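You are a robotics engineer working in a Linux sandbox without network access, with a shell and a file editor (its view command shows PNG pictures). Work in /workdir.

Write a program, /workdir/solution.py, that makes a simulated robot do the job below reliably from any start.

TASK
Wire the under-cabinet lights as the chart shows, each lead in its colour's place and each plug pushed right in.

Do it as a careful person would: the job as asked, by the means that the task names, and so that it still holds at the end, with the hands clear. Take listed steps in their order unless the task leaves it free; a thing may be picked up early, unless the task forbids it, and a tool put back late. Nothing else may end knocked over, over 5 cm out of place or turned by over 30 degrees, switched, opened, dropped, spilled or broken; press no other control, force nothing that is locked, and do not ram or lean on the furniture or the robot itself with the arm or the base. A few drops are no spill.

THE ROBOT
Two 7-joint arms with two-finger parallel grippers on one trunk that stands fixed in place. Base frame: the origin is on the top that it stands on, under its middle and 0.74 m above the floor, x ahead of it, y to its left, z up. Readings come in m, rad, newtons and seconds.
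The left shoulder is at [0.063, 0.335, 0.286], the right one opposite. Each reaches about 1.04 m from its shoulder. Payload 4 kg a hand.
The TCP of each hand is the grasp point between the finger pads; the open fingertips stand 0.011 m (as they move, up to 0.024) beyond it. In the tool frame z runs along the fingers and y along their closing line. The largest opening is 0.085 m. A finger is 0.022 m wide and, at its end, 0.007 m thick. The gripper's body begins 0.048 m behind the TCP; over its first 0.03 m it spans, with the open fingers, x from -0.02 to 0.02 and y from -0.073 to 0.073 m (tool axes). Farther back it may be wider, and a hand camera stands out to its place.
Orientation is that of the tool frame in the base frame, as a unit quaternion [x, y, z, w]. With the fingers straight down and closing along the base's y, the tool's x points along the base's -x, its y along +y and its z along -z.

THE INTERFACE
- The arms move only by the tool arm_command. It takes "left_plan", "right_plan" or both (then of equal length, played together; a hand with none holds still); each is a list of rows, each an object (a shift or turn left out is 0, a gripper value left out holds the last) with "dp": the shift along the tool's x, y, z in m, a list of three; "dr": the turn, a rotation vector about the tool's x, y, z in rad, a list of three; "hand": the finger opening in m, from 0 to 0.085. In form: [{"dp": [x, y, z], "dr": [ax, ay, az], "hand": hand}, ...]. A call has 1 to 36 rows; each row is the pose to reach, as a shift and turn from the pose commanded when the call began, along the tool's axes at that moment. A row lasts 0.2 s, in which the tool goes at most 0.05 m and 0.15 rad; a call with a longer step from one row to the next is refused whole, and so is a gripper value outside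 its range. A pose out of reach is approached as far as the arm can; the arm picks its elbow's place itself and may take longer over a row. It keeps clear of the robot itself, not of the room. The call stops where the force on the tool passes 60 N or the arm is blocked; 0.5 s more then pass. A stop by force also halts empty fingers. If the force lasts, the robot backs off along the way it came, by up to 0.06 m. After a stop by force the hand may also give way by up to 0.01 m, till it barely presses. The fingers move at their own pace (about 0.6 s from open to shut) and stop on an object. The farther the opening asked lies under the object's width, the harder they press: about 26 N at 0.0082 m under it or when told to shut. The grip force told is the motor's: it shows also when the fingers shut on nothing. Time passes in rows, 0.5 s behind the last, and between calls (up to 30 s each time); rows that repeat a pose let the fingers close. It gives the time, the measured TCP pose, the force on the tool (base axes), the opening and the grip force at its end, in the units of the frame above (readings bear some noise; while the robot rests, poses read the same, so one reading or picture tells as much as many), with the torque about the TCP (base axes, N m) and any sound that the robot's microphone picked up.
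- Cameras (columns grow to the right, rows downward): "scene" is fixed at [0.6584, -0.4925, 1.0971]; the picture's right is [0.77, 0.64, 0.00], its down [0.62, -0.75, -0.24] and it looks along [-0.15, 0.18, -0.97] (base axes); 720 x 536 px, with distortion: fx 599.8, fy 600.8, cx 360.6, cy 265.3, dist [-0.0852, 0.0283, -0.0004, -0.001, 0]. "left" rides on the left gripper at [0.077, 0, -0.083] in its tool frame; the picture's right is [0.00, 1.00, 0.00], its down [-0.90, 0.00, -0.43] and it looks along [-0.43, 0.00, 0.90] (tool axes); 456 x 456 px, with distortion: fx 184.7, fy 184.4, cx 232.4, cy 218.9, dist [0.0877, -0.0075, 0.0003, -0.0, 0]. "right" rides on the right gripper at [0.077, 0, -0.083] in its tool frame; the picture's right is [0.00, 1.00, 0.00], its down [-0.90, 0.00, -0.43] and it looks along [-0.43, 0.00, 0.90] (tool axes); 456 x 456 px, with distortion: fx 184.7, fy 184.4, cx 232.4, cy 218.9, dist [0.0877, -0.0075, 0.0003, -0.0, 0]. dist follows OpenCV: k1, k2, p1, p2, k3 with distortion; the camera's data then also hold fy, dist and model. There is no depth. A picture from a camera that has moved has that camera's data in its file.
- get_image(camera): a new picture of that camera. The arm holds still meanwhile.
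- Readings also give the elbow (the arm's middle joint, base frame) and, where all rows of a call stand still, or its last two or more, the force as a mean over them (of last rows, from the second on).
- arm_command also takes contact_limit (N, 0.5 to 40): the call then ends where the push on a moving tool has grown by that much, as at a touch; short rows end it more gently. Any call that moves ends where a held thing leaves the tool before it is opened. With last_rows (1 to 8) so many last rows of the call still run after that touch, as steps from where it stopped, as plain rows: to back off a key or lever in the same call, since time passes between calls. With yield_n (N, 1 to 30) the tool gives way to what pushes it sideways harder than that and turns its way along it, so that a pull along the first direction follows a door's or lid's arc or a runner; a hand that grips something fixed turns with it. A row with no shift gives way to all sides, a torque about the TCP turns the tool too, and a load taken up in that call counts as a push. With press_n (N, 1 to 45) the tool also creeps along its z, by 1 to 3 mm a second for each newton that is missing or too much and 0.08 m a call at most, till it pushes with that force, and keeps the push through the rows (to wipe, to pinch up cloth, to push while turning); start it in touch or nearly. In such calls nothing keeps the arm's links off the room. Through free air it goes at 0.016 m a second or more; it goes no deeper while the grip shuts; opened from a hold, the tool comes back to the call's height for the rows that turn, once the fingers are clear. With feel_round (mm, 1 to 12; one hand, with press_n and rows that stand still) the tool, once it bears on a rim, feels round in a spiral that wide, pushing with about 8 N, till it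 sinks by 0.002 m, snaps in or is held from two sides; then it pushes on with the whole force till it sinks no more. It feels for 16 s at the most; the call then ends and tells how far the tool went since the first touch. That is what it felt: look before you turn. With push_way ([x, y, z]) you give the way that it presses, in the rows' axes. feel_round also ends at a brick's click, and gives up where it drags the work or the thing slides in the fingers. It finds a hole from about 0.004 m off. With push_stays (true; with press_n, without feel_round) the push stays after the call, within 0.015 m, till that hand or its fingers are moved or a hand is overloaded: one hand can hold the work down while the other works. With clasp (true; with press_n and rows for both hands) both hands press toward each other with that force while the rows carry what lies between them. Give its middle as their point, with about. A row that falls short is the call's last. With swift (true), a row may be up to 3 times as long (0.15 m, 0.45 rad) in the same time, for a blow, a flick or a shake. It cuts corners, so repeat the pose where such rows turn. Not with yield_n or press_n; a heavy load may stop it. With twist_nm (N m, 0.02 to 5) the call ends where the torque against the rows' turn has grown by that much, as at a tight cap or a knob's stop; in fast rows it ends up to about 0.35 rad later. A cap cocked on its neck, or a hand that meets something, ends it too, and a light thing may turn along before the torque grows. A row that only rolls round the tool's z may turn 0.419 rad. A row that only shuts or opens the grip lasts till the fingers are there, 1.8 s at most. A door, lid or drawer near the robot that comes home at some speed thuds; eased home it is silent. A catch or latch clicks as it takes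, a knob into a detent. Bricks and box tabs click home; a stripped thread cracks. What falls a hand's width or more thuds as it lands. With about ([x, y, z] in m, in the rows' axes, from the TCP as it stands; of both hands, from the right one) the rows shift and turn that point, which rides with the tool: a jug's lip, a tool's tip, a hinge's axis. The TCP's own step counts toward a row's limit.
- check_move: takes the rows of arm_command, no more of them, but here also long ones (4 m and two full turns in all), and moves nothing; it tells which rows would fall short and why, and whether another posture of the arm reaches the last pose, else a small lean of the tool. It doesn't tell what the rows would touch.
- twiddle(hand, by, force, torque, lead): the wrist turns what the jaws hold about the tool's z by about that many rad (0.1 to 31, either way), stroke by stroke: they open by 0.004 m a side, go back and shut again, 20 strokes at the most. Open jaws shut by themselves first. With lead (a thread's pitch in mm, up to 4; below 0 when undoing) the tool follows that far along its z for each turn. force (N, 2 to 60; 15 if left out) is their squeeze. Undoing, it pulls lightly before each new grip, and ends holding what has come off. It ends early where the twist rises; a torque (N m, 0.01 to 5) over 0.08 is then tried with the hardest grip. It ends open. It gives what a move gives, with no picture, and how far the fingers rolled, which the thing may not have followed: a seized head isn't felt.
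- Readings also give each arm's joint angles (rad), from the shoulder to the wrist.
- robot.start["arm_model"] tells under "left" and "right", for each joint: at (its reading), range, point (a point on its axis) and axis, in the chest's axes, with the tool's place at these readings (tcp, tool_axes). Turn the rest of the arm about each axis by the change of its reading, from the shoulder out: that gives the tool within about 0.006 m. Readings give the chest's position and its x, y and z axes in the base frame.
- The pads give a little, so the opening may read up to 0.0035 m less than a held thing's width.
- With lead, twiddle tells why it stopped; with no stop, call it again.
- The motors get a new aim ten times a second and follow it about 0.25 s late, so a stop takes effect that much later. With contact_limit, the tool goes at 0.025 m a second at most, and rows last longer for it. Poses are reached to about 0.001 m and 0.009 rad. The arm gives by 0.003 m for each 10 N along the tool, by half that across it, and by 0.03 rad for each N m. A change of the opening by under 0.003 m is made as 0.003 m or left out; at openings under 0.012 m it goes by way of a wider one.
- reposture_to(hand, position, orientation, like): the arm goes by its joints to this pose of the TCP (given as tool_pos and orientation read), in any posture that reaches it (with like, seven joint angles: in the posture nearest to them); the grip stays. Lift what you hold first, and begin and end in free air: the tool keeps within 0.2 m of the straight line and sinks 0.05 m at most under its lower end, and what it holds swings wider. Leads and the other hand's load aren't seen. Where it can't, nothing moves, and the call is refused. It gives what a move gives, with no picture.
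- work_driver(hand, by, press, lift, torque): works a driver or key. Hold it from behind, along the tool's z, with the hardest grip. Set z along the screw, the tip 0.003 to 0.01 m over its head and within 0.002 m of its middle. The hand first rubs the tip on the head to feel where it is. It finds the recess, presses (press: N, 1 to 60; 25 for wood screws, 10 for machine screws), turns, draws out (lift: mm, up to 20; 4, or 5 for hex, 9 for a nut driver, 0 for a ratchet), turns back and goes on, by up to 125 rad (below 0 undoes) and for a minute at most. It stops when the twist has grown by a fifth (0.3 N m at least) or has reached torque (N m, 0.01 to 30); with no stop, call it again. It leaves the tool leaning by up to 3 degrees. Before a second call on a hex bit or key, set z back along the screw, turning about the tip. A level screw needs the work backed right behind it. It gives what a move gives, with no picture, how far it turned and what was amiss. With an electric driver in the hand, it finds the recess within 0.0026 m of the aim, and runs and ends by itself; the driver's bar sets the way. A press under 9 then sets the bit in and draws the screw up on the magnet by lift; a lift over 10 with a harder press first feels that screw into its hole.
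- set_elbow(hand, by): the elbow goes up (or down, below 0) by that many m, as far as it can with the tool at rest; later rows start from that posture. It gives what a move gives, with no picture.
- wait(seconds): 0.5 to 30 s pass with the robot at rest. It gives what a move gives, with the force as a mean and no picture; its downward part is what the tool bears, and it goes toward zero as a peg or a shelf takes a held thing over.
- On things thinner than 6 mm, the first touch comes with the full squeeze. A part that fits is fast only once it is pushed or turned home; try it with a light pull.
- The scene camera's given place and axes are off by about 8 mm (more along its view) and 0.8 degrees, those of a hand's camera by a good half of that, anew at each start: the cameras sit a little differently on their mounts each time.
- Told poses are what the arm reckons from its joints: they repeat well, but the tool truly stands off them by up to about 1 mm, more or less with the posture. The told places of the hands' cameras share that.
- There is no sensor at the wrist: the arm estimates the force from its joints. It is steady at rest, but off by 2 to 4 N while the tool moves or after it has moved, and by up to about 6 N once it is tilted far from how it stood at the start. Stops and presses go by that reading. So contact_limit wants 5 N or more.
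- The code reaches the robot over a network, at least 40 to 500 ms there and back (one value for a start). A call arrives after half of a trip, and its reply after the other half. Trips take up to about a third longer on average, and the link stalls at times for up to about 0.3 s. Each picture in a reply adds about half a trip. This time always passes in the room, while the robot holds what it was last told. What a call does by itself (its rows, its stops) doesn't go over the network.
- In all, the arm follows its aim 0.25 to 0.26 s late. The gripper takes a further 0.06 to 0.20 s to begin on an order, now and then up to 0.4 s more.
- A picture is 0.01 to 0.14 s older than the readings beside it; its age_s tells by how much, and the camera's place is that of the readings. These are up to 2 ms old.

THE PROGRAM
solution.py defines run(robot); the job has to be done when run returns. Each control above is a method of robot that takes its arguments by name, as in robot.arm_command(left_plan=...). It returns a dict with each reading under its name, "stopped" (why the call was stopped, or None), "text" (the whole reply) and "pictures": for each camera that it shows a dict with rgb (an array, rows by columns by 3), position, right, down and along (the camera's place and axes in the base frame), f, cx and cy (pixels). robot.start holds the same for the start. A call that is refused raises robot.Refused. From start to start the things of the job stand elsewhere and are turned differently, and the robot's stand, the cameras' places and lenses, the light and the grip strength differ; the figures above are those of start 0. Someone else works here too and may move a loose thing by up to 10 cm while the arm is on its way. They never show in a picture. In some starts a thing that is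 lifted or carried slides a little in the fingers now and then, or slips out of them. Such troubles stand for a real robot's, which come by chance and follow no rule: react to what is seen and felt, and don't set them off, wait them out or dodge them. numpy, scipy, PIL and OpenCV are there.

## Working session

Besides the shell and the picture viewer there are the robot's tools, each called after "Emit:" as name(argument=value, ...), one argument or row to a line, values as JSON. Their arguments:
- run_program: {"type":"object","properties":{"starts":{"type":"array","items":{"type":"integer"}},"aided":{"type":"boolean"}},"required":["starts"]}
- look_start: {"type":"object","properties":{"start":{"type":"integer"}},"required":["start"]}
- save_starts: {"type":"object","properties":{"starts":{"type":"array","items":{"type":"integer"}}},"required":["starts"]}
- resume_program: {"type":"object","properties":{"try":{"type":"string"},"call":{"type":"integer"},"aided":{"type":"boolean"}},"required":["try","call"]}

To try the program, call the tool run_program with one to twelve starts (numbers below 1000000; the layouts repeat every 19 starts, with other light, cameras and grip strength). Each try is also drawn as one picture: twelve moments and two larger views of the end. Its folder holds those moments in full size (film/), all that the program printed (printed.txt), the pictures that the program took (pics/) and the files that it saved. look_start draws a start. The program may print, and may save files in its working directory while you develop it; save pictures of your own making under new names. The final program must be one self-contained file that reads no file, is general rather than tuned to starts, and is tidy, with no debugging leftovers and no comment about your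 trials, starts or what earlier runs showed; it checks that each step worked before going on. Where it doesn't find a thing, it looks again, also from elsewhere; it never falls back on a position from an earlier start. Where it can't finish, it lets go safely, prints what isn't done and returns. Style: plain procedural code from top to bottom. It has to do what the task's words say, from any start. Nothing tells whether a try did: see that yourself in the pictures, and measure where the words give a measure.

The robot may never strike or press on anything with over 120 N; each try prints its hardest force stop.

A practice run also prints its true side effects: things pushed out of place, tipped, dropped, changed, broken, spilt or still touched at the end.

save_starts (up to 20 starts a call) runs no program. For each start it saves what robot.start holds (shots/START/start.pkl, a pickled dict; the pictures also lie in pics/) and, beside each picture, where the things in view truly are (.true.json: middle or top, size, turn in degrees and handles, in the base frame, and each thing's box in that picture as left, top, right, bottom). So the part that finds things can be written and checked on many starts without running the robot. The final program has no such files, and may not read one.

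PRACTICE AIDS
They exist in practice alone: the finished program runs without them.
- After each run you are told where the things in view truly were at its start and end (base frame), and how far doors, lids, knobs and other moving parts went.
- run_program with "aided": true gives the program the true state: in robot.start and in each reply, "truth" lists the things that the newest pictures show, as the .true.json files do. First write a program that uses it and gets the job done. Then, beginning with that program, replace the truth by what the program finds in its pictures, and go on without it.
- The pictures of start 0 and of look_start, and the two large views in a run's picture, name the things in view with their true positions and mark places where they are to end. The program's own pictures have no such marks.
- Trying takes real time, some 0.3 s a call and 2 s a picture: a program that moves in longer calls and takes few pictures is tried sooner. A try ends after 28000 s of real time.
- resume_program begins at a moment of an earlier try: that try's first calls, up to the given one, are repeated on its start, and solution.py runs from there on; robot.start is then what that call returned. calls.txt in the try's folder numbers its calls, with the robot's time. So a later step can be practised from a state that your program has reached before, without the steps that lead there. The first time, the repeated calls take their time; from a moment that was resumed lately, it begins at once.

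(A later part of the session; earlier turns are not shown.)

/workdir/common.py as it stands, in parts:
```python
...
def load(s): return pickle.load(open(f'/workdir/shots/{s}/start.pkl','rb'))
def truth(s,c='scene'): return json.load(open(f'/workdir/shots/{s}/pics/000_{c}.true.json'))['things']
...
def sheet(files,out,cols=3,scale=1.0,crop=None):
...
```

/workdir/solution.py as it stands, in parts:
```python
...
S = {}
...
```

View /workdir/v/a.png

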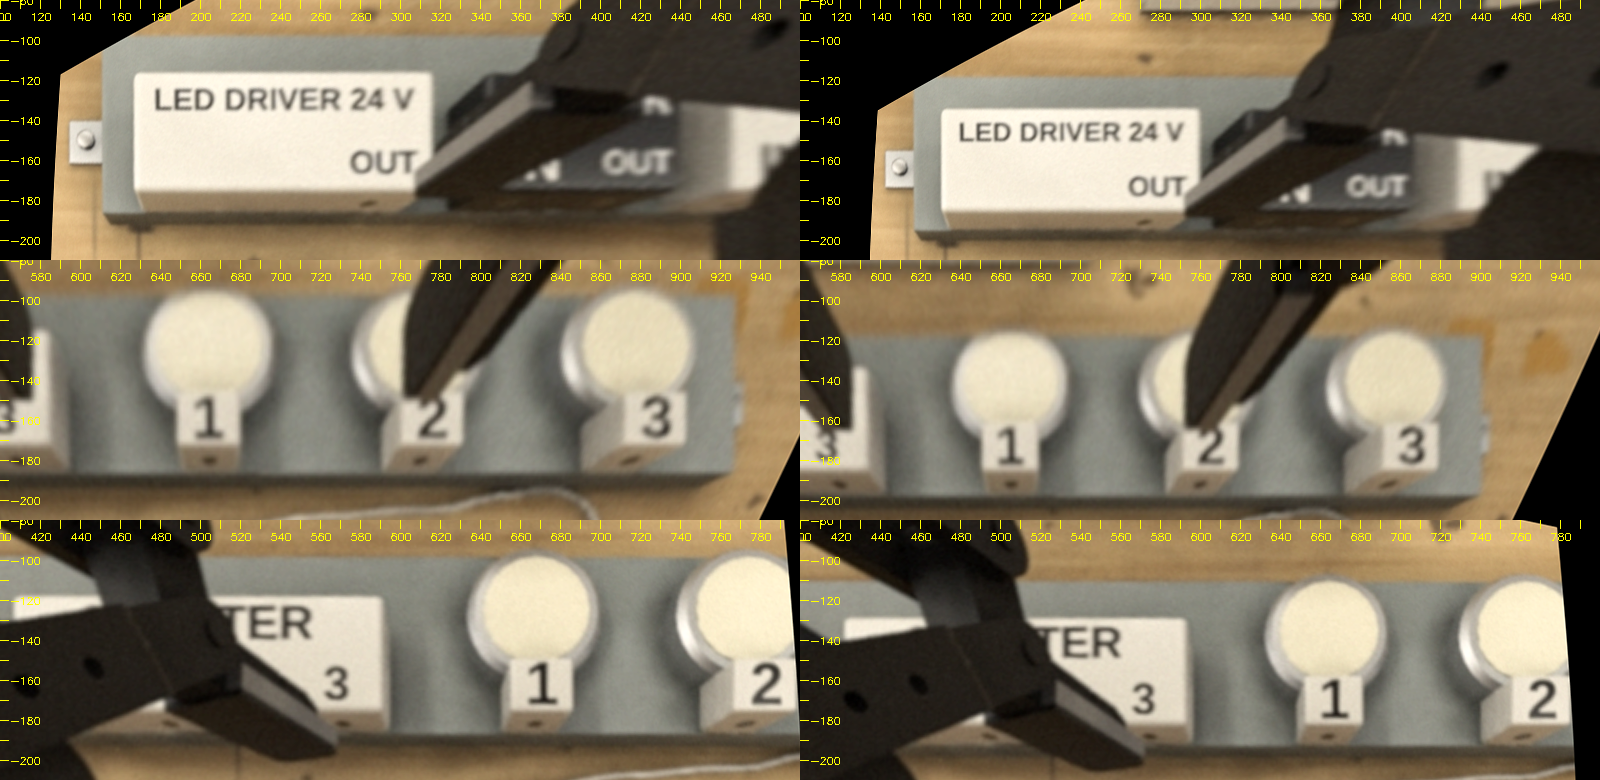

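```bash
cd /workdir && mkdir -p src && cat > src/00_head.py <<'EOF'
"""Wire the under-cabinet lights as the chart shows, with the right hand and its camera."""
import cv2
import numpy as np
from scipy.optimize import least_squares
from scipy.spatial.transform import Rotation

# The rail, in m from the driver's socket: x along the rail, y into the sockets.
SOCKETS = {
    "driver OUT": 0.0, "dimmer IN": 0.065, "dimmer OUT": 0.109, "splitter IN": 0.172,
    "splitter 1": 0.214, "splitter 2": 0.255, "splitter 3": 0.296,
    "light 1": 0.387, "light 2": 0.487, "light 3": 0.587,
}
SOCKET_Z = 0.031
BOX_TOP = 0.043
PLATE = (-0.127, 0.648, -0.002, 0.088)

# What the chart shows.
CHART = [
    ("black", "driver OUT", "dimmer IN"),
    ("blue", "dimmer OUT", "splitter IN"),
    ("white", "splitter 3", "light 3"),
    ("white", "splitter 2", "light 2"),
    ("white", "splitter 1", "light 1"),
]

# A plug, in m from the middle of its body.
PLUG_RADIUS = 0.007
BODY_HALF = 0.0137
PLUG_HALF = 0.023

# The robot.
SHOULDER = np.array([0.06, -0.333, 0.286])
WRIST_TO_TCP = 0.31
FINGER_END = 0.024
CAMERA_IN_TOOL = np.array([0.077, 0.0, -0.083])
SIGHT_IN_TOOL = np.array([-0.43, 0.0, 0.903])
DOWN = np.diag([-1.0, 1.0, -1.0])
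UP = np.array([0.0, 0.0, 1.0])

state = {}


def turn(vector):
    return Rotation.from_rotvec(vector).as_matrix()


def unit(vector):
    return np.asarray(vector, float) / np.linalg.norm(vector)


def level(heading):
    return np.array([np.cos(heading), np.sin(heading), 0.0])


def wrap(angle):
    return (angle + np.pi) % (2 * np.pi) - np.pi


EOF
cat > src/10_motion.py <<'EOF'
# ---------------------------------------------------------------- moving the arms

def pose(side="right"):
    reply = state["reply"]
    return (np.array(reply[side + "_tool_pos"], float),
            Rotation.from_quat(reply[side + "_orientation"]).as_matrix())


def tool_axes(heading, pitch=0.0, roll=0.0):
    """Fingers down, camera on the far side from the heading; pitch swings the fingers towards the heading."""
    return Rotation.from_euler("ZXY", [heading, roll, -pitch]).as_matrix() @ DOWN


def wrist_from_shoulder(place, axes):
    return place - WRIST_TO_TCP * axes[:, 2] - SHOULDER


def lean_and_spin(place, axes):
    """The tool's lean from upright, and its heading counted within the one turn that the wrist has."""
    axis = np.cross(-UP, axes[:, 2])
    size = np.linalg.norm(axis)
    lean = axis * (np.arctan2(size, -axes[2, 2]) / size if size > 1e-9 else 1.0)
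    upright = turn(-lean) @ axes
    wrist = wrist_from_shoulder(place, axes)
    bearing = np.arctan2(wrist[1], wrist[0])
    return lean, bearing + (np.arctan2(-upright[1, 0], -upright[0, 0]) - bearing) % (2 * np.pi)


def strain(place, axes):
    """How far a pose lies outside what the right arm reaches with ease (0 inside), in m."""
    wrist = wrist_from_shoulder(place, axes)
    reach = np.linalg.norm(wrist)
    spin = lean_and_spin(place, axes)[1] - np.arctan2(wrist[1], wrist[0])
    return (max(0.0, reach - 0.70) + max(0.0, 0.275 - np.hypot(wrist[0], wrist[1]))
            + 0.2 * max(0.0, abs(spin - np.pi) - 2.65))


def command(robot, rows, side="right", **options):
    state["reply"] = robot.arm_command(**{side + "_plan": rows}, **options)
    return state["reply"]


def move(robot, way, side="right", step=0.045, opening=None, **options):
    """Go through the poses of way; True if the last one was reached."""
    start = state["aim"].get(side) or pose(side)
    poses = []
    for (p0, a0), (p1, a1) in zip([start] + way, way):
        (lean0, spin0), (lean1, spin1) = lean_and_spin(p0, a0), lean_and_spin(p1, a1)
        spin = spin1 - spin0 if side == "right" else wrap(spin1 - spin0)
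        count = max(np.linalg.norm(p1 - p0) / step, np.hypot(np.linalg.norm(lean1 - lean0), spin) / 0.135, 1)
        count = int(np.ceil(count))
        for share in np.arange(1, count + 1) / count:
            poses.append((p0 + share * (p1 - p0),
                          turn(lean0 + share * (lean1 - lean0)) @ turn(UP * (spin0 + share * spin)) @ DOWN))
    for first in range(0, len(poses), 20):
        part = poses[first:first + 20]
        rows = [{"dp": (start[1].T @ (p - start[0])).tolist(),
                 "dr": Rotation.from_matrix(start[1].T @ a).as_rotvec().tolist()} for p, a in part]
        if opening is not None:
            rows[0]["hand"] = opening
        reply = command(robot, rows, side, **options)
        start = state["aim"][side] = part[-1]
        if reply["stopped"] or np.linalg.norm(pose(side)[0] - start[0]) > 0.004:
            state["aim"][side] = None
            return False
    return True


def set_fingers(robot, opening):
    return command(robot, [{"hand": opening}])["right_opening"]


def park_left_hand(robot):
    """Up from over the chart, then back and aside."""
    place, axes = pose("left")
    raised = np.array([min(place[0], 0.48), place[1], 0.37])
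    move(robot, [(raised, axes)], "left")
    move(robot, [(np.array([0.36, 0.25, 0.39]), axes)], "left")


def camera_pose(target, distance, heading, pitch):
    """The tool's pose that aims its camera at target, leaning no more than the arm's reach needs."""
    options = []
    for roll in np.radians(np.arange(-40, 41, 5)):
        axes = turn([0.0, -roll, 0.0]) @ tool_axes(heading, pitch)
        place = target - axes @ (distance * SIGHT_IN_TOOL + CAMERA_IN_TOOL)
        options.append((strain(place, axes) + 0.01 * abs(roll), place, axes))
    return min(options, key=lambda option: option[0])[1:]


EOF
cat > src/20_camera.py <<'EOF'
# ---------------------------------------------------------------- pictures

def corrected(picture, error):
    """The picture with its camera shifted and turned by error, given in the camera's own axes."""
    axes = np.stack([picture["right"], picture["down"], picture["along"]], axis=1)
    right, down, along = (axes @ turn(error[3:])).T
    return dict(picture, position=picture["position"] + axes @ error[:3], right=right, down=down, along=along)


def project(picture, points):
    offset = np.asarray(points, float) - picture["position"]
    depth = np.maximum(offset @ picture["along"], 1e-3)
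    x = np.clip(offset @ picture["right"] / depth, -1.6, 1.6)
    y = np.clip(offset @ picture["down"] / depth, -1.6, 1.6)
    k1, k2, p1, p2, k3 = picture["dist"]
    r2 = x * x + y * y
    gain = 1 + r2 * (k1 + r2 * (k2 + r2 * k3))
    return np.stack([picture["cx"] + picture["f"] * (x * gain + 2 * p1 * x * y + p2 * (r2 + 2 * x * x)),
                     picture["cy"] + picture["fy"] * (y * gain + p1 * (r2 + 2 * y * y) + 2 * p2 * x * y)], axis=-1)


def sample(picture, points):
    """The colours that the picture shows at a grid of points, and where it shows them at all."""
    pixels = project(picture, points).astype(np.float32)
    colours = cv2.remap(picture["rgb"].astype(np.float32), pixels, None, cv2.INTER_CUBIC,
                        borderMode=cv2.BORDER_REPLICATE)
    return np.maximum(colours, 1.0), cv2.remap(picture["clear"], pixels, None, cv2.INTER_NEAREST) > 0


def plane(origin, across, along, shape, cell):
    """A grid of points: columns go across, rows go along."""
    rows, columns = np.mgrid[:shape[0], :shape[1]] * cell
    return origin + columns[..., None] * np.asarray(across) + rows[..., None] * np.asarray(along)


def with_outline(picture, place, axes, opening):
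    """Marks the part of a hand picture that the gripper does not hide."""
    clear = np.ones(picture["rgb"].shape[:2], np.uint8)
    half = opening / 2 + 0.011
    corners = [(0.013, half, FINGER_END + 0.003), (0.018, half + 0.022, -0.018), (0.022, 0.08, -0.05),
               (0.045, 0.08, -0.09)]
    points = np.array([(x, side * y, z) for x, y, z in corners for side in (-1, 1)])
    hull = cv2.convexHull(project(picture, place + points @ axes.T).astype(np.int32))
    cv2.fillConvexPoly(clear, hull, 0)
    return dict(picture, clear=clear)


def scene_picture(robot):
    picture = robot.get_image(camera="scene")["pictures"]["scene"]
    return dict(picture, clear=np.ones(picture["rgb"].shape[:2], np.uint8))


def hand_picture(robot):
    picture = corrected(robot.get_image(camera="right")["pictures"]["right"], state["camera error"])
    return with_outline(picture, *pose(), state["reply"]["right_opening"])


def peak(scores):
    """Row, column and height of the highest score, between the cells."""
    row, column = np.unravel_index(scores.argmax(), scores.shape)
    padded = np.pad(scores, 1, mode="reflect")
    place = []
    for index, (a, b, c) in ((row, padded[row:row + 3, column + 1]), (column, padded[row + 1, column:column + 3])):
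        place.append(index + (a - c) / (2 * min(a - 2 * b + c, -1e-9)))
    return place[0], place[1], scores[row, column]


EOF
cat > src/30_rail.py <<'EOF'
# ---------------------------------------------------------------- the rail and its sockets

def on_rail(rail, x, y, z):
    """A point given in the rail's axes; the rail is (x, y, turn) of the driver's socket."""
    return np.array([rail[0], rail[1], z]) + x * level(rail[2]) + y * level(rail[2] + np.pi / 2)


def socket_place(rail, name):
    return on_rail(rail, SOCKETS[name], 0.0, SOCKET_Z)


def find_rail(picture):
    """The rail's pose from its pattern of pale and dark tops, and how well that fits."""
    cell = 0.002
    y, x = np.mgrid[-0.014:0.09:cell, -0.13:0.65:cell]
    pattern = np.full(x.shape, 0.4, np.float32)
    for low, high, shade in ((-0.107, 0.022, 1.0), (0.046, 0.128, 0.2), (0.152, 0.316, 1.0)):
        pattern[(x > low) & (x < high) & (y > 0) & (y < 0.052)] = shade
    for name in ("light 1", "light 2", "light 3"):
        pattern[np.hypot(x - SOCKETS[name], y - 0.045) < 0.028] = 0.95
        pattern[(abs(x - SOCKETS[name]) < 0.014) & (y > 0) & (y < 0.024)] = 0.9
    best = (-1.0, None)
    for angle in np.radians(np.arange(-20, 20.1, 1.0)):
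        across, along = level(angle), level(angle + np.pi / 2)
        origin = np.array([0.55, -0.15, BOX_TOP]) - 0.65 * across - 0.3 * along
        colours, _ = sample(picture, plane(origin, across, along, (300, 650), cell))
        row, column, score = peak(cv2.matchTemplate(colours[..., 2].copy(), pattern, cv2.TM_CCOEFF_NORMED))
        if score > best[0]:
            corner = origin + (column * cell - x[0, 0]) * across + (row * cell - y[0, 0]) * along
            best = (score, np.array([corner[0], corner[1], angle]))
    return best[1], best[0]


def find_holes(picture, rail, slack):
    """The pixels of the sockets on the pale boxes, looked for within slack of where the rail puts them."""
    cell, half = 0.0004, 15
    radius = np.hypot(*np.mgrid[-half:half + 1, -half:half + 1]) * cell
    hole = cv2.GaussianBlur((radius > 0.0032).astype(np.float32), (0, 0), 1.6)
    reach = int(slack / cell) + half
    across = level(rail[2])
    maps = {}
    for name in SOCKETS:
        centre = socket_place(rail, name)
        sight = centre - picture["position"]
        if name.startswith("dimmer") or np.linalg.norm(sight) > 0.25 or unit(sight) @ level(rail[2] + np.pi / 2) < 0.42:
            continue
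        origin = centre - reach * cell * (across + UP)
        colours, seen = sample(picture, plane(origin, across, UP, (2 * reach + 1,) * 2, cell))
        if seen[reach - half:reach + half, reach - half:reach + half].all():
            maps[name] = (origin, cv2.matchTemplate(colours.mean(axis=2), hole, cv2.TM_CCOEFF_NORMED))
    if not maps:
        return {}
    near = np.ones((9, 9), np.uint8)
    row, column, _ = peak(cv2.blur(sum(cv2.dilate(scores, near) for _, scores in maps.values()), (9, 9)))
    holes = {}
    for name, (origin, scores) in maps.items():
        rows, columns = np.indices(scores.shape)
        r, c, score = peak(np.where(np.hypot(rows - row, columns - column) * cell < 0.006, scores, 0.0))
        if score > 0.78:
            holes[name] = project(picture, origin + (c + half) * cell * across + (r + half) * cell * UP)
    return holes


def fit_rail_and_camera(pictures, rail):
    """The rail's pose and the hand camera's error that make all pictures agree, and whether they do."""
    values = np.r_[rail, np.zeros(6)]
    spread = np.array([0.05, 0.05, 0.05, 0.005, 0.005, 0.008, 0.01, 0.01, 0.01])
    guess = values.copy()
    for slack in (0.018, 0.008, 0.004):
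        holes = [find_holes(corrected(picture, values[3:]), values[:3], slack) for picture in pictures]

        def misses(trial):
            parts = [0.3 * (trial - guess) / spread]
            for picture, found in zip(pictures, holes):
                camera = corrected(picture, trial[3:])
                parts += [project(camera, socket_place(trial, name)) - pixel for name, pixel in found.items()]
            return np.concatenate(parts)

        values = least_squares(misses, values, loss="soft_l1", f_scale=0.5, x_scale=spread).x
    errors = np.linalg.norm(misses(values)[9:].reshape(-1, 2), axis=1)
    good = np.sum(errors < 0.8) >= max(14, 0.8 * len(errors)) and sum(map(bool, holes)) >= len(pictures) - 1
    return values[:3], values[3:], good


def measure_rail(robot, rail):
    """Look into the sockets from several sides; this also tells how the camera sits on the hand."""
    views = [(0.10, 0.17, 90, 30), (0.22, 0.17, 60, 28), (0.25, 0.17, 90, 8), (0.28, 0.16, 125, 28),
             (0.30, 0.20, 90, 40), (0.50, 0.17, 85, 25)]
    state["camera error"] = np.zeros(6)
    pictures = []
    for x, distance, heading, pitch in views:
        target = on_rail(rail, x, 0.0, SOCKET_Z + 0.008)
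        place, axes = camera_pose(target, distance, rail[2] + np.radians(heading), np.radians(pitch))
        way = [(place, axes)] if pictures else [(place + 0.07 * UP, axes), (place, axes)]
        move(robot, way, opening=0.085)
        pictures.append(hand_picture(robot))
    return fit_rail_and_camera(pictures, rail)


EOF
cat > src/90_run.py <<'EOF'
def run(robot):
    state.update(reply=robot.start, aim={})
    park_left_hand(robot)
    rail, score = find_rail(scene_picture(robot))
    print('coarse', rail.round(4), score)
    rail, error, good = measure_rail(robot, rail)
    state['camera error'] = error
    print('CAL', rail.round(5).tolist(), error.round(5).tolist(), good)
    for x in (0.52, 0.26, 0.0):
        place, axes = camera_pose(on_rail(rail, x, -0.09, 0.0), 0.25, np.pi/2, np.radians(-15))
        print(move(robot, [(place, axes)], opening=0.024), place.round(3), state['reply']['right_joint angles'])
        hand_picture(robot)
    scene_picture(robot)
EOF
cat > build.sh <<'EOF'
#!/bin/bash
cd /workdir && cat src/*.py "$@" > solution.py && python3 -c "import solution"
EOF
chmod +x build.sh; ./build.sh; python3 -c "
import solution as S, time
from common import *
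for s in range(19):
    p=load(s)['pictures']['scene']; p['clear']=np.ones(p['rgb'].shape[:2],np.uint8); t=time.time()
    r,sc=S.find_rail(p); ch=[t for t in truth(s) if 'chart' in t['name']][0]
    print(s,r.round(3),round(sc,2),round(time.time()-t,1),'gap',round(ch['centre'][1]-0.0965-r[1],3))
"
```

```text
0 [ 0.278 -0.185  0.   ] 0.75 1.2 gap 0.144
1 [ 0.283 -0.22   0.   ] 0.73 1.0 gap 0.119
2 [ 0.275 -0.198  0.   ] 0.71 1.1 gap 0.147
3 [ 0.331 -0.241  0.   ] 0.75 1.0 gap 0.146
4 [ 0.289 -0.163 -0.017] 0.71 1.2 gap 0.094
5 [ 0.289 -0.229  0.   ] 0.66 1.3 gap 0.129
6 [ 0.264 -0.177  0.   ] 0.69 1.1 gap 0.125
7 [ 0.259 -0.198  0.   ] 0.71 1.1 gap 0.131
8 [ 0.282 -0.19   0.   ] 0.69 1.1 gap 0.126
9 [ 0.326 -0.24   0.   ] 0.69 1.0 gap 0.153
10 [ 0.281 -0.198  0.017] 0.72 1.1 gap 0.147
11 [ 0.29  -0.176  0.   ] 0.69 1.2 gap 0.107
12 [ 0.26  -0.179 -0.017] 0.71 1.5 gap 0.125
13 [ 0.293 -0.187  0.   ] 0.7 1.6 gap 0.121
14 [ 0.324 -0.24   0.   ] 0.74 1.4 gap 0.132
15 [ 0.249 -0.196  0.   ] 0.69 1.0 gap 0.15
16 [ 0.278 -0.198  0.   ] 0.74 1.0 gap 0.158
17 [ 0.334 -0.194  0.   ] 0.73 1.0 gap 0.127
18 [ 0.287 -0.176  0.   ] 0.72 1.1 gap 0.117
```

Emit:
run_program(
  starts=[1,2,5,6,8,9,14,17],
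  aided=true,
)

```text
start 1: the program ran to its end; ended at 26 s after 22 calls; force stops 0; side effects: none; picture: runs/007_start1/film.png
truly, at the start (base frame, m): black lead middle [0.234, -0.284, 0.003]; black plug middle [0.323, -0.306, 0.007], turned 102.0 degrees; black plug middle [0.324, -0.266, 0.007], turned -97.0 degrees; blue lead middle [0.438, -0.283, 0.003]; blue plug middle [0.527, -0.304, 0.007], turned 99.0 degrees; blue plug middle [0.527, -0.264, 0.007], turned -103.0 degrees; white lead middle [0.674, -0.358, 0.002]; white plug middle [0.557, -0.395, 0.007], turned 98.0 degrees; white plug middle [0.546, -0.356, 0.007], turned -88.0 degrees; white lead middle [0.319, -0.396, 0.002]; white plug middle [0.444, -0.407, 0.007], turned 97.0 degrees; white plug middle [0.441, -0.367, 0.007], turned -90.0 degrees; white lead middle [0.789, -0.336, 0.003]; white plug middle [0.669, -0.349, 0.007], turned -96.0 degrees; white plug middle [0.662, -0.31, 0.007], turned -100.0 degrees; wiring chart middle [0.57, -0.005, 0.133], turned 1.0 degrees
truly, at the end (base frame, m): black lead middle [0.234, -0.284, 0.003]; black plug middle [0.323, -0.306, 0.007], turned 102.0 degrees; black plug middle [0.324, -0.266, 0.007], turned -97.0 degrees; blue lead middle [0.438, -0.283, 0.003]; blue plug middle [0.527, -0.304, 0.007], turned 99.0 degrees; blue plug middle [0.527, -0.264, 0.007], turned -103.0 degrees; white lead middle [0.674, -0.358, 0.002]; white plug middle [0.557, -0.395, 0.007], turned 98.0 degrees; white plug middle [0.546, -0.356, 0.007], turned -88.0 degrees; white lead middle [0.319, -0.396, 0.002]; white plug middle [0.444, -0.407, 0.007], turned 97.0 degrees; white plug middle [0.441, -0.367, 0.007], turned -90.0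 degrees; white lead middle [0.789, -0.336, 0.003]; white plug middle [0.669, -0.349, 0.007], turned -96.0 degrees; white plug middle [0.662, -0.31, 0.007], turned -100.0 degrees; leaflet middle [0.54, 0.221, 0.133], turned 180.0 degrees
coarse [ 0.2829 -0.2201  0.    ] 0.7137098
CAL [0.2829, -0.2201, 0.0] [0.0, 0.0, 0.0, 0.0, 0.0, 0.0] False
True [ 0.778 -0.303  0.144] [0.337, 1.077, 0.599, 0.726, -0.258, 1.26, -1.604]
True [ 0.543 -0.303  0.146] [0.625, 0.675, 0.665, 1.609, -0.162, 0.997, -1.553]
True [ 0.296 -0.303  0.145] [1.035, 0.271, 0.792, 2.299, 0.056, 0.798, -1.848]

start 2: the program ran to its end; ended at 28 s after 22 calls; force stops 0; side effects: none; picture: runs/007_start2/film.png
truly, at the start (base frame, m): black lead middle [0.183, -0.237, 0.003]; black plug middle [0.264, -0.278, 0.007], turned 89.0 degrees; black plug middle [0.274, -0.24, 0.007], turned -110.0 degrees; blue lead middle [0.365, -0.247, 0.003]; blue plug middle [0.451, -0.279, 0.007], turned 92.0 degrees; blue plug middle [0.456, -0.239, 0.007], turned -111.0 degrees; white lead middle [0.663, -0.307, 0.002]; white plug middle [0.542, -0.34, 0.007], turned 103.0 degrees; white plug middle [0.537, -0.3, 0.007], turned -95.0 degrees; white lead middle [0.351, -0.359, 0.002]; white plug middle [0.476, -0.367, 0.007], turned 99.0 degrees; white plug middle [0.472, -0.327, 0.007], turned -89.0 degrees; white lead middle [0.805, -0.283, 0.003]; white plug middle [0.682, -0.304, 0.007], turned 84.0 degrees; white plug middle [0.681, -0.264, 0.007], turned -96.0 degrees; wiring chart middle [0.554, 0.045, 0.133], turned 2.0 degrees
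truly, at the end (base frame, m): black lead middle [0.183, -0.237, 0.003]; black plug middle [0.264, -0.278, 0.007], turned 89.0 degrees; black plug middle [0.274, -0.24, 0.007], turned -110.0 degrees; blue lead middle [0.365, -0.247, 0.003]; blue plug middle [0.451, -0.279, 0.007], turned 92.0 degrees; blue plug middle [0.456, -0.239, 0.007], turned -111.0 degrees; white lead middle [0.663, -0.307, 0.002]; white plug middle [0.542, -0.34, 0.007], turned 103.0 degrees; white plug middle [0.537, -0.3, 0.007], turned -95.0 degrees; white lead middle [0.351, -0.359, 0.002]; white plug middle [0.476, -0.367, 0.007], turned 99.0 degrees; white plug middle [0.472, -0.327, 0.007], turned -89.0 degrees; white lead middle [0.805, -0.283, 0.003]; white plug middle [0.682, -0.304, 0.007], turned 84.0 degrees; white plug middle [0.681, -0.264, 0.007], turned -96.0 degrees; leaflet middle [0.54, 0.271, 0.133], turned 180.0 degrees
coarse [ 0.2751 -0.1983  0.    ] 0.7058873
CAL [0.27781, -0.18623, 0.00106] [0.00632, -0.00283, -0.00427, -0.00106, 0.00421, -0.00653] True
True [ 0.773 -0.268  0.144] [0.393, 1.087, 0.632, 0.716, -0.284, 1.286, -1.641]
True [ 0.538 -0.268  0.146] [0.714, 0.686, 0.707, 1.607, -0.199, 1.012, -1.588]
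True [ 0.291 -0.269  0.145] [1.173, 0.3, 0.826, 2.271, 0.0, 0.831, -1.909]

start 5: the program ran to its end; ended at 32 s after 22 calls; force stops 0; side effects: none; picture: runs/007_start5/film.png
truly, at the start (base frame, m): black lead middle [0.216, -0.274, 0.003]; black plug middle [0.298, -0.313, 0.007], turned 90.0 degrees; black plug middle [0.307, -0.275, 0.007], turned -109.0 degrees; blue lead middle [0.434, -0.332, 0.003]; blue plug middle [0.525, -0.322, 0.007], turned 115.0 degrees; blue plug middle [0.51, -0.285, 0.007], turned -72.0 degrees; white lead middle [0.737, -0.343, 0.003]; white plug middle [0.616, -0.31, 0.007], turned 68.0 degrees; white plug middle [0.632, -0.274, 0.007], turned 68.0 degrees; white lead middle [0.327, -0.418, 0.002]; white plug middle [0.451, -0.397, 0.007], turned -74.0 degrees; white plug middle [0.439, -0.359, 0.007], turned -73.0 degrees; white lead middle [0.784, -0.331, 0.004]; white plug middle [0.69, -0.409, 0.007], turned 104.0 degrees; white plug middle [0.662, -0.376, 0.007], turned 35.0 degrees; wiring chart middle [0.522, -0.004, 0.133], turned -3.0 degrees
truly, at the end (base frame, m): black lead middle [0.216, -0.274, 0.003]; black plug middle [0.298, -0.313, 0.007], turned 90.0 degrees; black plug middle [0.307, -0.275, 0.007], turned -109.0 degrees; blue lead middle [0.434, -0.332, 0.003]; blue plug middle [0.525, -0.322, 0.007], turned 115.0 degrees; blue plug middle [0.51, -0.285, 0.007], turned -72.0 degrees; white lead middle [0.737, -0.343, 0.003]; white plug middle [0.616, -0.31, 0.007], turned 68.0 degrees; white plug middle [0.632, -0.274, 0.007], turned 68.0 degrees; white lead middle [0.327, -0.418, 0.002]; white plug middle [0.451, -0.397, 0.007], turned -74.0 degrees; white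 plug middle [0.439, -0.359, 0.007], turned -73.0 degrees; white lead middle [0.784, -0.331, 0.004]; white plug middle [0.69, -0.409, 0.007], turned 104.0 degrees; white plug middle [0.662, -0.376, 0.007], turned 35.0 degrees; leaflet middle [0.54, 0.221, 0.133], turned 180.0 degrees
coarse [ 0.2891 -0.2291  0.    ] 0.6524007
CAL [0.27765, -0.23474, -0.00059] [0.00216, -0.00118, -0.00599, -0.00365, 0.0001, 0.00198] True
True [ 0.772 -0.318  0.144] [0.382, 1.086, 0.787, 0.787, -0.44, 1.253, -1.496]
True [ 0.538 -0.317  0.146] [0.719, 0.712, 0.867, 1.658, -0.311, 0.986, -1.391]
True [ 0.303 -0.317  0.144] [1.079, 0.403, 1.005, 2.238, -0.112, 0.874, -1.546]

start 6: the program ran to its end; ended at 30 s after 22 calls; force stops 0; side effects: none; picture: runs/007_start6/film.png
truly, at the start (base frame, m): black lead middle [0.228, -0.249, 0.003]; black plug middle [0.309, -0.291, 0.007], turned 90.0 degrees; black plug middle [0.319, -0.252, 0.007], turned -108.0 degrees; blue lead middle [0.372, -0.246, 0.003]; blue plug middle [0.439, -0.267, 0.007], turned 73.0 degrees; blue plug middle [0.454, -0.23, 0.007], turned -122.0 degrees; white lead middle [0.752, -0.241, 0.002]; white plug middle [0.629, -0.268, 0.007], turned 96.0 degrees; white plug middle [0.627, -0.227, 0.007], turned -92.0 degrees; white lead middle [0.424, -0.353, 0.002]; white plug middle [0.544, -0.316, 0.007], turned 120.0 degrees; white plug middle [0.526, -0.28, 0.007], turned -68.0 degrees; white lead middle [0.762, -0.34, 0.002]; white plug middle [0.64, -0.367, 0.007], turned 96.0 degrees; white plug middle [0.637, -0.327, 0.007], turned -92.0 degrees; wiring chart middle [0.502, 0.044, 0.133], turned -4.0 degrees
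truly, at the end (base frame, m): black lead middle [0.228, -0.249, 0.003]; black plug middle [0.309, -0.291, 0.007], turned 90.0 degrees; black plug middle [0.319, -0.252, 0.007], turned -108.0 degrees; blue lead middle [0.372, -0.246, 0.003]; blue plug middle [0.439, -0.267, 0.007], turned 73.0 degrees; blue plug middle [0.454, -0.23, 0.007], turned -122.0 degrees; white lead middle [0.752, -0.241, 0.002]; white plug middle [0.629, -0.268, 0.007], turned 96.0 degrees; white plug middle [0.627, -0.227, 0.007], turned -92.0 degrees; white lead middle [0.424, -0.353, 0.002]; white plug middle [0.544, -0.316, 0.007], turned 120.0 degrees; white plug middle [0.526, -0.28, 0.007], turned -68.0 degrees; white lead middle [0.762, -0.34, 0.002]; white plug middle [0.64, -0.367, 0.007], turned 96.0 degrees; white plug middle [0.637, -0.327, 0.007], turned -92.0 degrees; leaflet middle [0.54, 0.271, 0.133], turned 180.0 degrees
coarse [ 0.264 -0.177  0.   ] 0.69002986
CAL [0.27957, -0.18464, -0.00066] [-0.00435, 0.00123, -0.00431, -0.00171, 0.00324, -0.00042] True
True [ 0.774 -0.267  0.144] [0.349, 1.079, 0.494, 0.686, -0.161, 1.295, -1.695]
True [ 0.54  -0.267  0.146] [0.616, 0.653, 0.531, 1.593, -0.065, 1.007, -1.709]
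True [ 0.292 -0.267  0.145] [0.986, 0.265, 0.583, 2.26, 0.084, 0.838, -2.023]

start 8: the program ran to its end; ended at 32 s after 22 calls; force stops 0; side effects: none; picture: runs/007_start8/film.png
truly, at the start (base frame, m): black lead middle [0.17, -0.239, 0.003]; black plug middle [0.259, -0.257, 0.007], turned 105.0 degrees; black plug middle [0.259, -0.217, 0.007], turned -95.0 degrees; blue lead middle [0.366, -0.295, 0.003]; blue plug middle [0.452, -0.264, 0.007], turned 130.0 degrees; blue plug middle [0.431, -0.231, 0.007], turned -65.0 degrees; white lead middle [0.787, -0.234, 0.002]; white plug middle [0.663, -0.253, 0.007], turned 93.0 degrees; white plug middle [0.663, -0.212, 0.007], turned -95.0 degrees; white lead middle [0.38, -0.349, 0.003]; white plug middle [0.505, -0.365, 0.007], turned -88.0 degrees; white plug middle [0.503, -0.325, 0.007], turned -86.0 degrees; white lead middle [0.696, -0.285, 0.002]; white plug middle [0.588, -0.284, 0.007], turned 110.0 degrees; white plug middle [0.576, -0.245, 0.007], turned -78.0 degrees; wiring chart middle [0.467, 0.032, 0.133], turned -2.0 degrees
truly, at the end (base frame, m): black lead middle [0.17, -0.239, 0.003]; black plug middle [0.259, -0.257, 0.007], turned 105.0 degrees; black plug middle [0.259, -0.217, 0.007], turned -95.0 degrees; blue lead middle [0.366, -0.295, 0.003]; blue plug middle [0.452, -0.264, 0.007], turned 130.0 degrees; blue plug middle [0.431, -0.231, 0.007], turned -65.0 degrees; white lead middle [0.787, -0.234, 0.002]; white plug middle [0.663, -0.253, 0.007], turned 93.0 degrees; white plug middle [0.663, -0.212, 0.007], turned -95.0 degrees; white lead middle [0.38, -0.349, 0.003]; white plug middle [0.505, -0.365, 0.007], turned -88.0 degrees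; white plug middle [0.503, -0.325, 0.007], turned -86.0 degrees; white lead middle [0.696, -0.285, 0.002]; white plug middle [0.588, -0.284, 0.007], turned 110.0 degrees; white plug middle [0.576, -0.245, 0.007], turned -78.0 degrees; wiring chart middle [0.467, 0.032, 0.133], turned -2.0 degrees
coarse [ 0.282  -0.1901  0.    ] 0.6859598
CAL [0.27701, -0.18511, -0.00052] [-0.00496, 0.00465, 0.00152, -0.00158, 0.00018, 0.00485] True
True [ 0.772 -0.268  0.144] [0.358, 1.073, 0.501, 0.709, -0.161, 1.279, -1.689]
True [ 0.537 -0.268  0.146] [0.62, 0.651, 0.536, 1.602, -0.068, 1.002, -1.705]
True [ 0.29  -0.268  0.145] [0.995, 0.267, 0.592, 2.265, 0.082, 0.836, -2.026]

start 9: the program ran to its end; ended at 35 s after 22 calls; force stops 0; side effects: none; picture: runs/007_start9/film.png
truly, at the start (base frame, m): black lead middle [0.209, -0.263, 0.003]; black plug middle [0.285, -0.314, 0.007], turned 77.0 degrees; black plug middle [0.299, -0.277, 0.007], turned -117.0 degrees; blue lead middle [0.489, -0.34, 0.003]; blue plug middle [0.578, -0.368, 0.007], turned 96.0 degrees; blue plug middle [0.576, -0.329, 0.007], turned -93.0 degrees; white lead middle [0.767, -0.272, 0.002]; white plug middle [0.657, -0.322, 0.007], turned 115.0 degrees; white plug middle [0.64, -0.285, 0.007], turned -69.0 degrees; white lead middle [0.353, -0.355, 0.003]; white plug middle [0.464, -0.402, 0.007], turned 65.0 degrees; white plug middle [0.481, -0.367, 0.007], turned -119.0 degrees; white lead middle [0.783, -0.394, 0.002]; white plug middle [0.659, -0.413, 0.007], turned 92.0 degrees; white plug middle [0.66, -0.372, 0.007], turned -95.0 degrees; wiring chart middle [0.631, 0.009, 0.133], turned -1.0 degrees
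truly, at the end (base frame, m): black lead middle [0.209, -0.263, 0.003]; black plug middle [0.285, -0.314, 0.007], turned 77.0 degrees; black plug middle [0.299, -0.277, 0.007], turned -117.0 degrees; blue lead middle [0.489, -0.34, 0.003]; blue plug middle [0.578, -0.368, 0.007], turned 96.0 degrees; blue plug middle [0.576, -0.329, 0.007], turned -93.0 degrees; white lead middle [0.767, -0.272, 0.002]; white plug middle [0.657, -0.322, 0.007], turned 115.0 degrees; white plug middle [0.64, -0.285, 0.007], turned -69.0 degrees; white lead middle [0.353, -0.355, 0.003]; white plug middle [0.464, -0.402, 0.007], turned 65.0 degrees; white plug middle [0.481, -0.367, 0.007], turned -119.0 degrees; white lead middle [0.783, -0.394, 0.002]; white plug middle [0.659, -0.413, 0.007], turned 92.0 degrees; white plug middle [0.66, -0.372, 0.007], turned -95.0 degrees; leaflet middle [0.59, 0.221, 0.133], turned 180.0 degrees
coarse [ 0.3258 -0.2401  0.    ] 0.68694395
CAL [0.32713, -0.23611, -0.00011] [-0.00129, -0.0002, -0.00924, -0.00507, -0.00074, -0.0054] True
True [ 0.809 -0.319  0.141] [0.363, 1.136, 0.833, 0.709, -0.504, 1.21, -1.517]
True [ 0.587 -0.319  0.146] [0.646, 0.819, 0.88, 1.459, -0.38, 1.101, -1.351]
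True [ 0.327 -0.319  0.146] [1.253, 0.379, 1.196, 2.306, -0.141, 0.712, -1.541]

start 14: the program ran to its end; ended at 27 s after 22 calls; force stops 0; side effects: none; picture: runs/007_start14/film.png
truly, at the start (base frame, m): black lead middle [0.266, -0.279, 0.003]; black plug middle [0.347, -0.321, 0.007], turned 88.0 degrees; black plug middle [0.357, -0.282, 0.007], turned -109.0 degrees; blue lead middle [0.426, -0.268, 0.005]; blue plug middle [0.505, -0.306, 0.007], turned 75.0 degrees; blue plug middle [0.517, -0.268, 0.007], turned 82.0 degrees; white lead middle [0.786, -0.298, 0.003]; white plug middle [0.667, -0.326, 0.007], turned 103.0 degrees; white plug middle [0.659, -0.286, 0.007], turned -80.0 degrees; white lead middle [0.47, -0.319, 0.002]; white plug middle [0.595, -0.313, 0.007], turned 105.0 degrees; white plug middle [0.587, -0.274, 0.007], turned -83.0 degrees; white lead middle [0.872, -0.341, 0.002]; white plug middle [0.746, -0.349, 0.007], turned 90.0 degrees; white plug middle [0.75, -0.309, 0.007], turned -103.0 degrees; wiring chart middle [0.491, -0.011, 0.133], turned 0.0 degrees
truly, at the end (base frame, m): black lead middle [0.266, -0.279, 0.003]; black plug middle [0.347, -0.321, 0.007], turned 88.0 degrees; black plug middle [0.357, -0.282, 0.007], turned -109.0 degrees; blue lead middle [0.426, -0.268, 0.005]; blue plug middle [0.505, -0.306, 0.007], turned 75.0 degrees; blue plug middle [0.517, -0.268, 0.007], turned 82.0 degrees; white lead middle [0.786, -0.298, 0.003]; white plug middle [0.667, -0.326, 0.007], turned 103.0 degrees; white plug middle [0.659, -0.286, 0.007], turned -80.0 degrees; white lead middle [0.47, -0.319, 0.002]; white plug middle [0.595, -0.313, 0.007], turned 105.0 degrees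; white plug middle [0.587, -0.274, 0.007], turned -83.0 degrees; white lead middle [0.872, -0.341, 0.002]; white plug middle [0.746, -0.349, 0.007], turned 90.0 degrees; white plug middle [0.75, -0.309, 0.007], turned -103.0 degrees; wiring chart middle [0.491, -0.011, 0.133], turned 0.0 degrees
coarse [ 0.3242 -0.2399  0.    ] 0.7343989
CAL [0.32688, -0.2362, 0.00158] [0.00433, 0.00181, 0.00294, 0.00277, 0.0163, -0.00555] True
True [ 0.809 -0.318  0.141] [0.309, 1.101, 0.609, 0.7, -0.281, 1.178, -1.604]
True [ 0.587 -0.318  0.146] [0.545, 0.745, 0.656, 1.466, -0.192, 1.049, -1.501]
True [ 0.327 -0.319  0.146] [1.028, 0.274, 0.853, 2.3, 0.08, 0.703, -1.819]

start 17: the program ran to its end; ended at 28 s after 22 calls; force stops 0; side effects: none; picture: runs/007_start17/film.png
truly, at the start (base frame, m): black lead middle [0.243, -0.269, 0.003]; black plug middle [0.334, -0.26, 0.007], turned 112.0 degrees; black plug middle [0.322, -0.222, 0.007], turned -79.0 degrees; blue lead middle [0.395, -0.249, 0.003]; blue plug middle [0.476, -0.262, 0.007], turned 92.0 degrees; blue plug middle [0.478, -0.222, 0.007], turned -99.0 degrees; white lead middle [0.823, -0.28, 0.002]; white plug middle [0.698, -0.27, 0.007], turned 79.0 degrees; white plug middle [0.707, -0.231, 0.007], turned -109.0 degrees; white lead middle [0.412, -0.292, 0.004]; white plug middle [0.519, -0.335, 0.007], turned 59.0 degrees; white plug middle [0.54, -0.302, 0.007], turned 61.0 degrees; white lead middle [0.826, -0.367, 0.002]; white plug middle [0.7, -0.358, 0.007], turned 80.0 degrees; white plug middle [0.71, -0.318, 0.007], turned -108.0 degrees; wiring chart middle [0.535, 0.03, 0.133], turned -1.0 degrees
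truly, at the end (base frame, m): black lead middle [0.243, -0.269, 0.003]; black plug middle [0.334, -0.26, 0.007], turned 112.0 degrees; black plug middle [0.322, -0.222, 0.007], turned -79.0 degrees; blue lead middle [0.395, -0.249, 0.003]; blue plug middle [0.476, -0.262, 0.007], turned 92.0 degrees; blue plug middle [0.478, -0.222, 0.007], turned -99.0 degrees; white lead middle [0.823, -0.28, 0.002]; white plug middle [0.698, -0.27, 0.007], turned 79.0 degrees; white plug middle [0.707, -0.231, 0.007], turned -109.0 degrees; white lead middle [0.412, -0.292, 0.004]; white plug middle [0.519, -0.335, 0.007], turned 59.0 degrees; white plug middle [0.54, -0.302, 0.007], turned 61.0 degrees; white lead middle [0.826, -0.367, 0.002]; white plug middle [0.7, -0.358, 0.007], turned 80.0 degrees; white plug middle [0.71, -0.318, 0.007], turned -108.0 degrees; wiring chart middle [0.535, 0.03, 0.133], turned -1.0 degrees
coarse [ 0.334  -0.1937  0.    ] 0.73919755
CAL [0.32848, -0.18474, -0.00067] [0.00054, 0.0028, 0.00234, -0.00506, -0.008, 0.00376] True
True [ 0.799 -0.268  0.137] [0.421, 1.028, 0.555, 0.904, -0.178, 0.984, -1.724]
True [ 0.588 -0.267  0.146] [0.565, 0.754, 0.545, 1.405, -0.113, 1.098, -1.663]
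True [ 0.328 -0.267  0.146] [1.026, 0.295, 0.667, 2.232, 0.091, 0.771, -2.014]
```

```bash
cd /workdir; for d in $(ls -d runs/* | tail -8); do echo $d; cat $d/printed.txt; tail -1 $d/calls.txt; done
```

```text
runs/007_start1
coarse [ 0.2829 -0.2201  0.    ] 0.7137098
CAL [0.2829, -0.2201, 0.0] [0.0, 0.0, 0.0, 0.0, 0.0, 0.0] False
True [ 0.778 -0.303  0.144] [0.337, 1.077, 0.599, 0.726, -0.258, 1.26, -1.604]
True [ 0.543 -0.303  0.146] [0.625, 0.675, 0.665, 1.609, -0.162, 0.997, -1.553]
True [ 0.296 -0.303  0.145] [1.035, 0.271, 0.792, 2.299, 0.056, 0.798, -1.848]
22 25.7 s get_image
runs/007_start14
coarse [ 0.3242 -0.2399  0.    ] 0.7343989
CAL [0.32688, -0.2362, 0.00158] [0.00433, 0.00181, 0.00294, 0.00277, 0.0163, -0.00555] True
True [ 0.809 -0.318  0.141] [0.309, 1.101, 0.609, 0.7, -0.281, 1.178, -1.604]
True [ 0.587 -0.318  0.146] [0.545, 0.745, 0.656, 1.466, -0.192, 1.049, -1.501]
True [ 0.327 -0.319  0.146] [1.028, 0.274, 0.853, 2.3, 0.08, 0.703, -1.819]
22 26.7 s get_image
runs/007_start17
coarse [ 0.334  -0.1937  0.    ] 0.73919755
CAL [0.32848, -0.18474, -0.00067] [0.00054, 0.0028, 0.00234, -0.00506, -0.008, 0.00376] True
True [ 0.799 -0.268  0.137] [0.421, 1.028, 0.555, 0.904, -0.178, 0.984, -1.724]
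True [ 0.588 -0.267  0.146] [0.565, 0.754, 0.545, 1.405, -0.113, 1.098, -1.663]
True [ 0.328 -0.267  0.146] [1.026, 0.295, 0.667, 2.232, 0.091, 0.771, -2.014]
22 27.6 s get_image
runs/007_start2
coarse [ 0.2751 -0.1983  0.    ] 0.7058873
CAL [0.27781, -0.18623, 0.00106] [0.00632, -0.00283, -0.00427, -0.00106, 0.00421, -0.00653] True
True [ 0.773 -0.268  0.144] [0.393, 1.087, 0.632, 0.716, -0.284, 1.286, -1.641]
True [ 0.538 -0.268  0.146] [0.714, 0.686, 0.707, 1.607, -0.199, 1.012, -1.588]
True [ 0.291 -0.269  0.145] [1.173, 0.3, 0.826, 2.271, 0.0, 0.831, -1.909]
22 28.0 s get_image
runs/007_start5
coarse [ 0.2891 -0.2291  0.    ] 0.6524007
CAL [0.27765, -0.23474, -0.00059] [0.00216, -0.00118, -0.00599, -0.00365, 0.0001, 0.00198] True
True [ 0.772 -0.318  0.144] [0.382, 1.086, 0.787, 0.787, -0.44, 1.253, -1.496]
True [ 0.538 -0.317  0.146] [0.719, 0.712, 0.867, 1.658, -0.311, 0.986, -1.391]
True [ 0.303 -0.317  0.144] [1.079, 0.403, 1.005, 2.238, -0.112, 0.874, -1.546]
22 31.8 s get_image
runs/007_start6
coarse [ 0.264 -0.177  0.   ] 0.69002986
CAL [0.27957, -0.18464, -0.00066] [-0.00435, 0.00123, -0.00431, -0.00171, 0.00324, -0.00042] True
True [ 0.774 -0.267  0.144] [0.349, 1.079, 0.494, 0.686, -0.161, 1.295, -1.695]
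True [ 0.54  -0.267  0.146] [0.616, 0.653, 0.531, 1.593, -0.065, 1.007, -1.709]
True [ 0.292 -0.267  0.145] [0.986, 0.265, 0.583, 2.26, 0.084, 0.838, -2.023]
22 29.6 s get_image
runs/007_start8
coarse [ 0.282  -0.1901  0.    ] 0.6859598
CAL [0.27701, -0.18511, -0.00052] [-0.00496, 0.00465, 0.00152, -0.00158, 0.00018, 0.00485] True
True [ 0.772 -0.268  0.144] [0.358, 1.073, 0.501, 0.709, -0.161, 1.279, -1.689]
True [ 0.537 -0.268  0.146] [0.62, 0.651, 0.536, 1.602, -0.068, 1.002, -1.705]
True [ 0.29  -0.268  0.145] [0.995, 0.267, 0.592, 2.265, 0.082, 0.836, -2.026]
22 31.9 s get_image
runs/007_start9
coarse [ 0.3258 -0.2401  0.    ] 0.68694395
CAL [0.32713, -0.23611, -0.00011] [-0.00129, -0.0002, -0.00924, -0.00507, -0.00074, -0.0054] True
True [ 0.809 -0.319  0.141] [0.363, 1.136, 0.833, 0.709, -0.504, 1.21, -1.517]
True [ 0.587 -0.319  0.146] [0.646, 0.819, 0.88, 1.459, -0.38, 1.101, -1.351]
True [ 0.327 -0.319  0.146] [1.253, 0.379, 1.196, 2.306, -0.141, 0.712, -1.541]
22 34.2 s get_image
```

```bash
cd /workdir; ls runs/007_start1/pics/*.png; python3 -c "
from common import *
import glob
f=sorted(glob.glob('runs/007_start1/pics/*right.png'))
g=[sorted(glob.glob(f'runs/007_start{s}/pics/*right.png'))[8] for s in (2,5,6,8,9,14)]
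sheet(f[1:7]+g,'v/a.png',4,0.9)"
```

```text
runs/007_start1/pics/000_left.png
runs/007_start1/pics/000_right.png
runs/007_start1/pics/000_scene.png
runs/007_start1/pics/003_scene.png
runs/007_start1/pics/006_right.png
runs/007_start1/pics/008_right.png
runs/007_start1/pics/010_right.png
runs/007_start1/pics/013_right.png
runs/007_start1/pics/015_right.png
runs/007_start1/pics/017_right.png
runs/007_start1/pics/020_right.png
runs/007_start1/pics/022_right.png
runs/007_start1/pics/024_right.png
runs/007_start1/pics/025_scene.png
```

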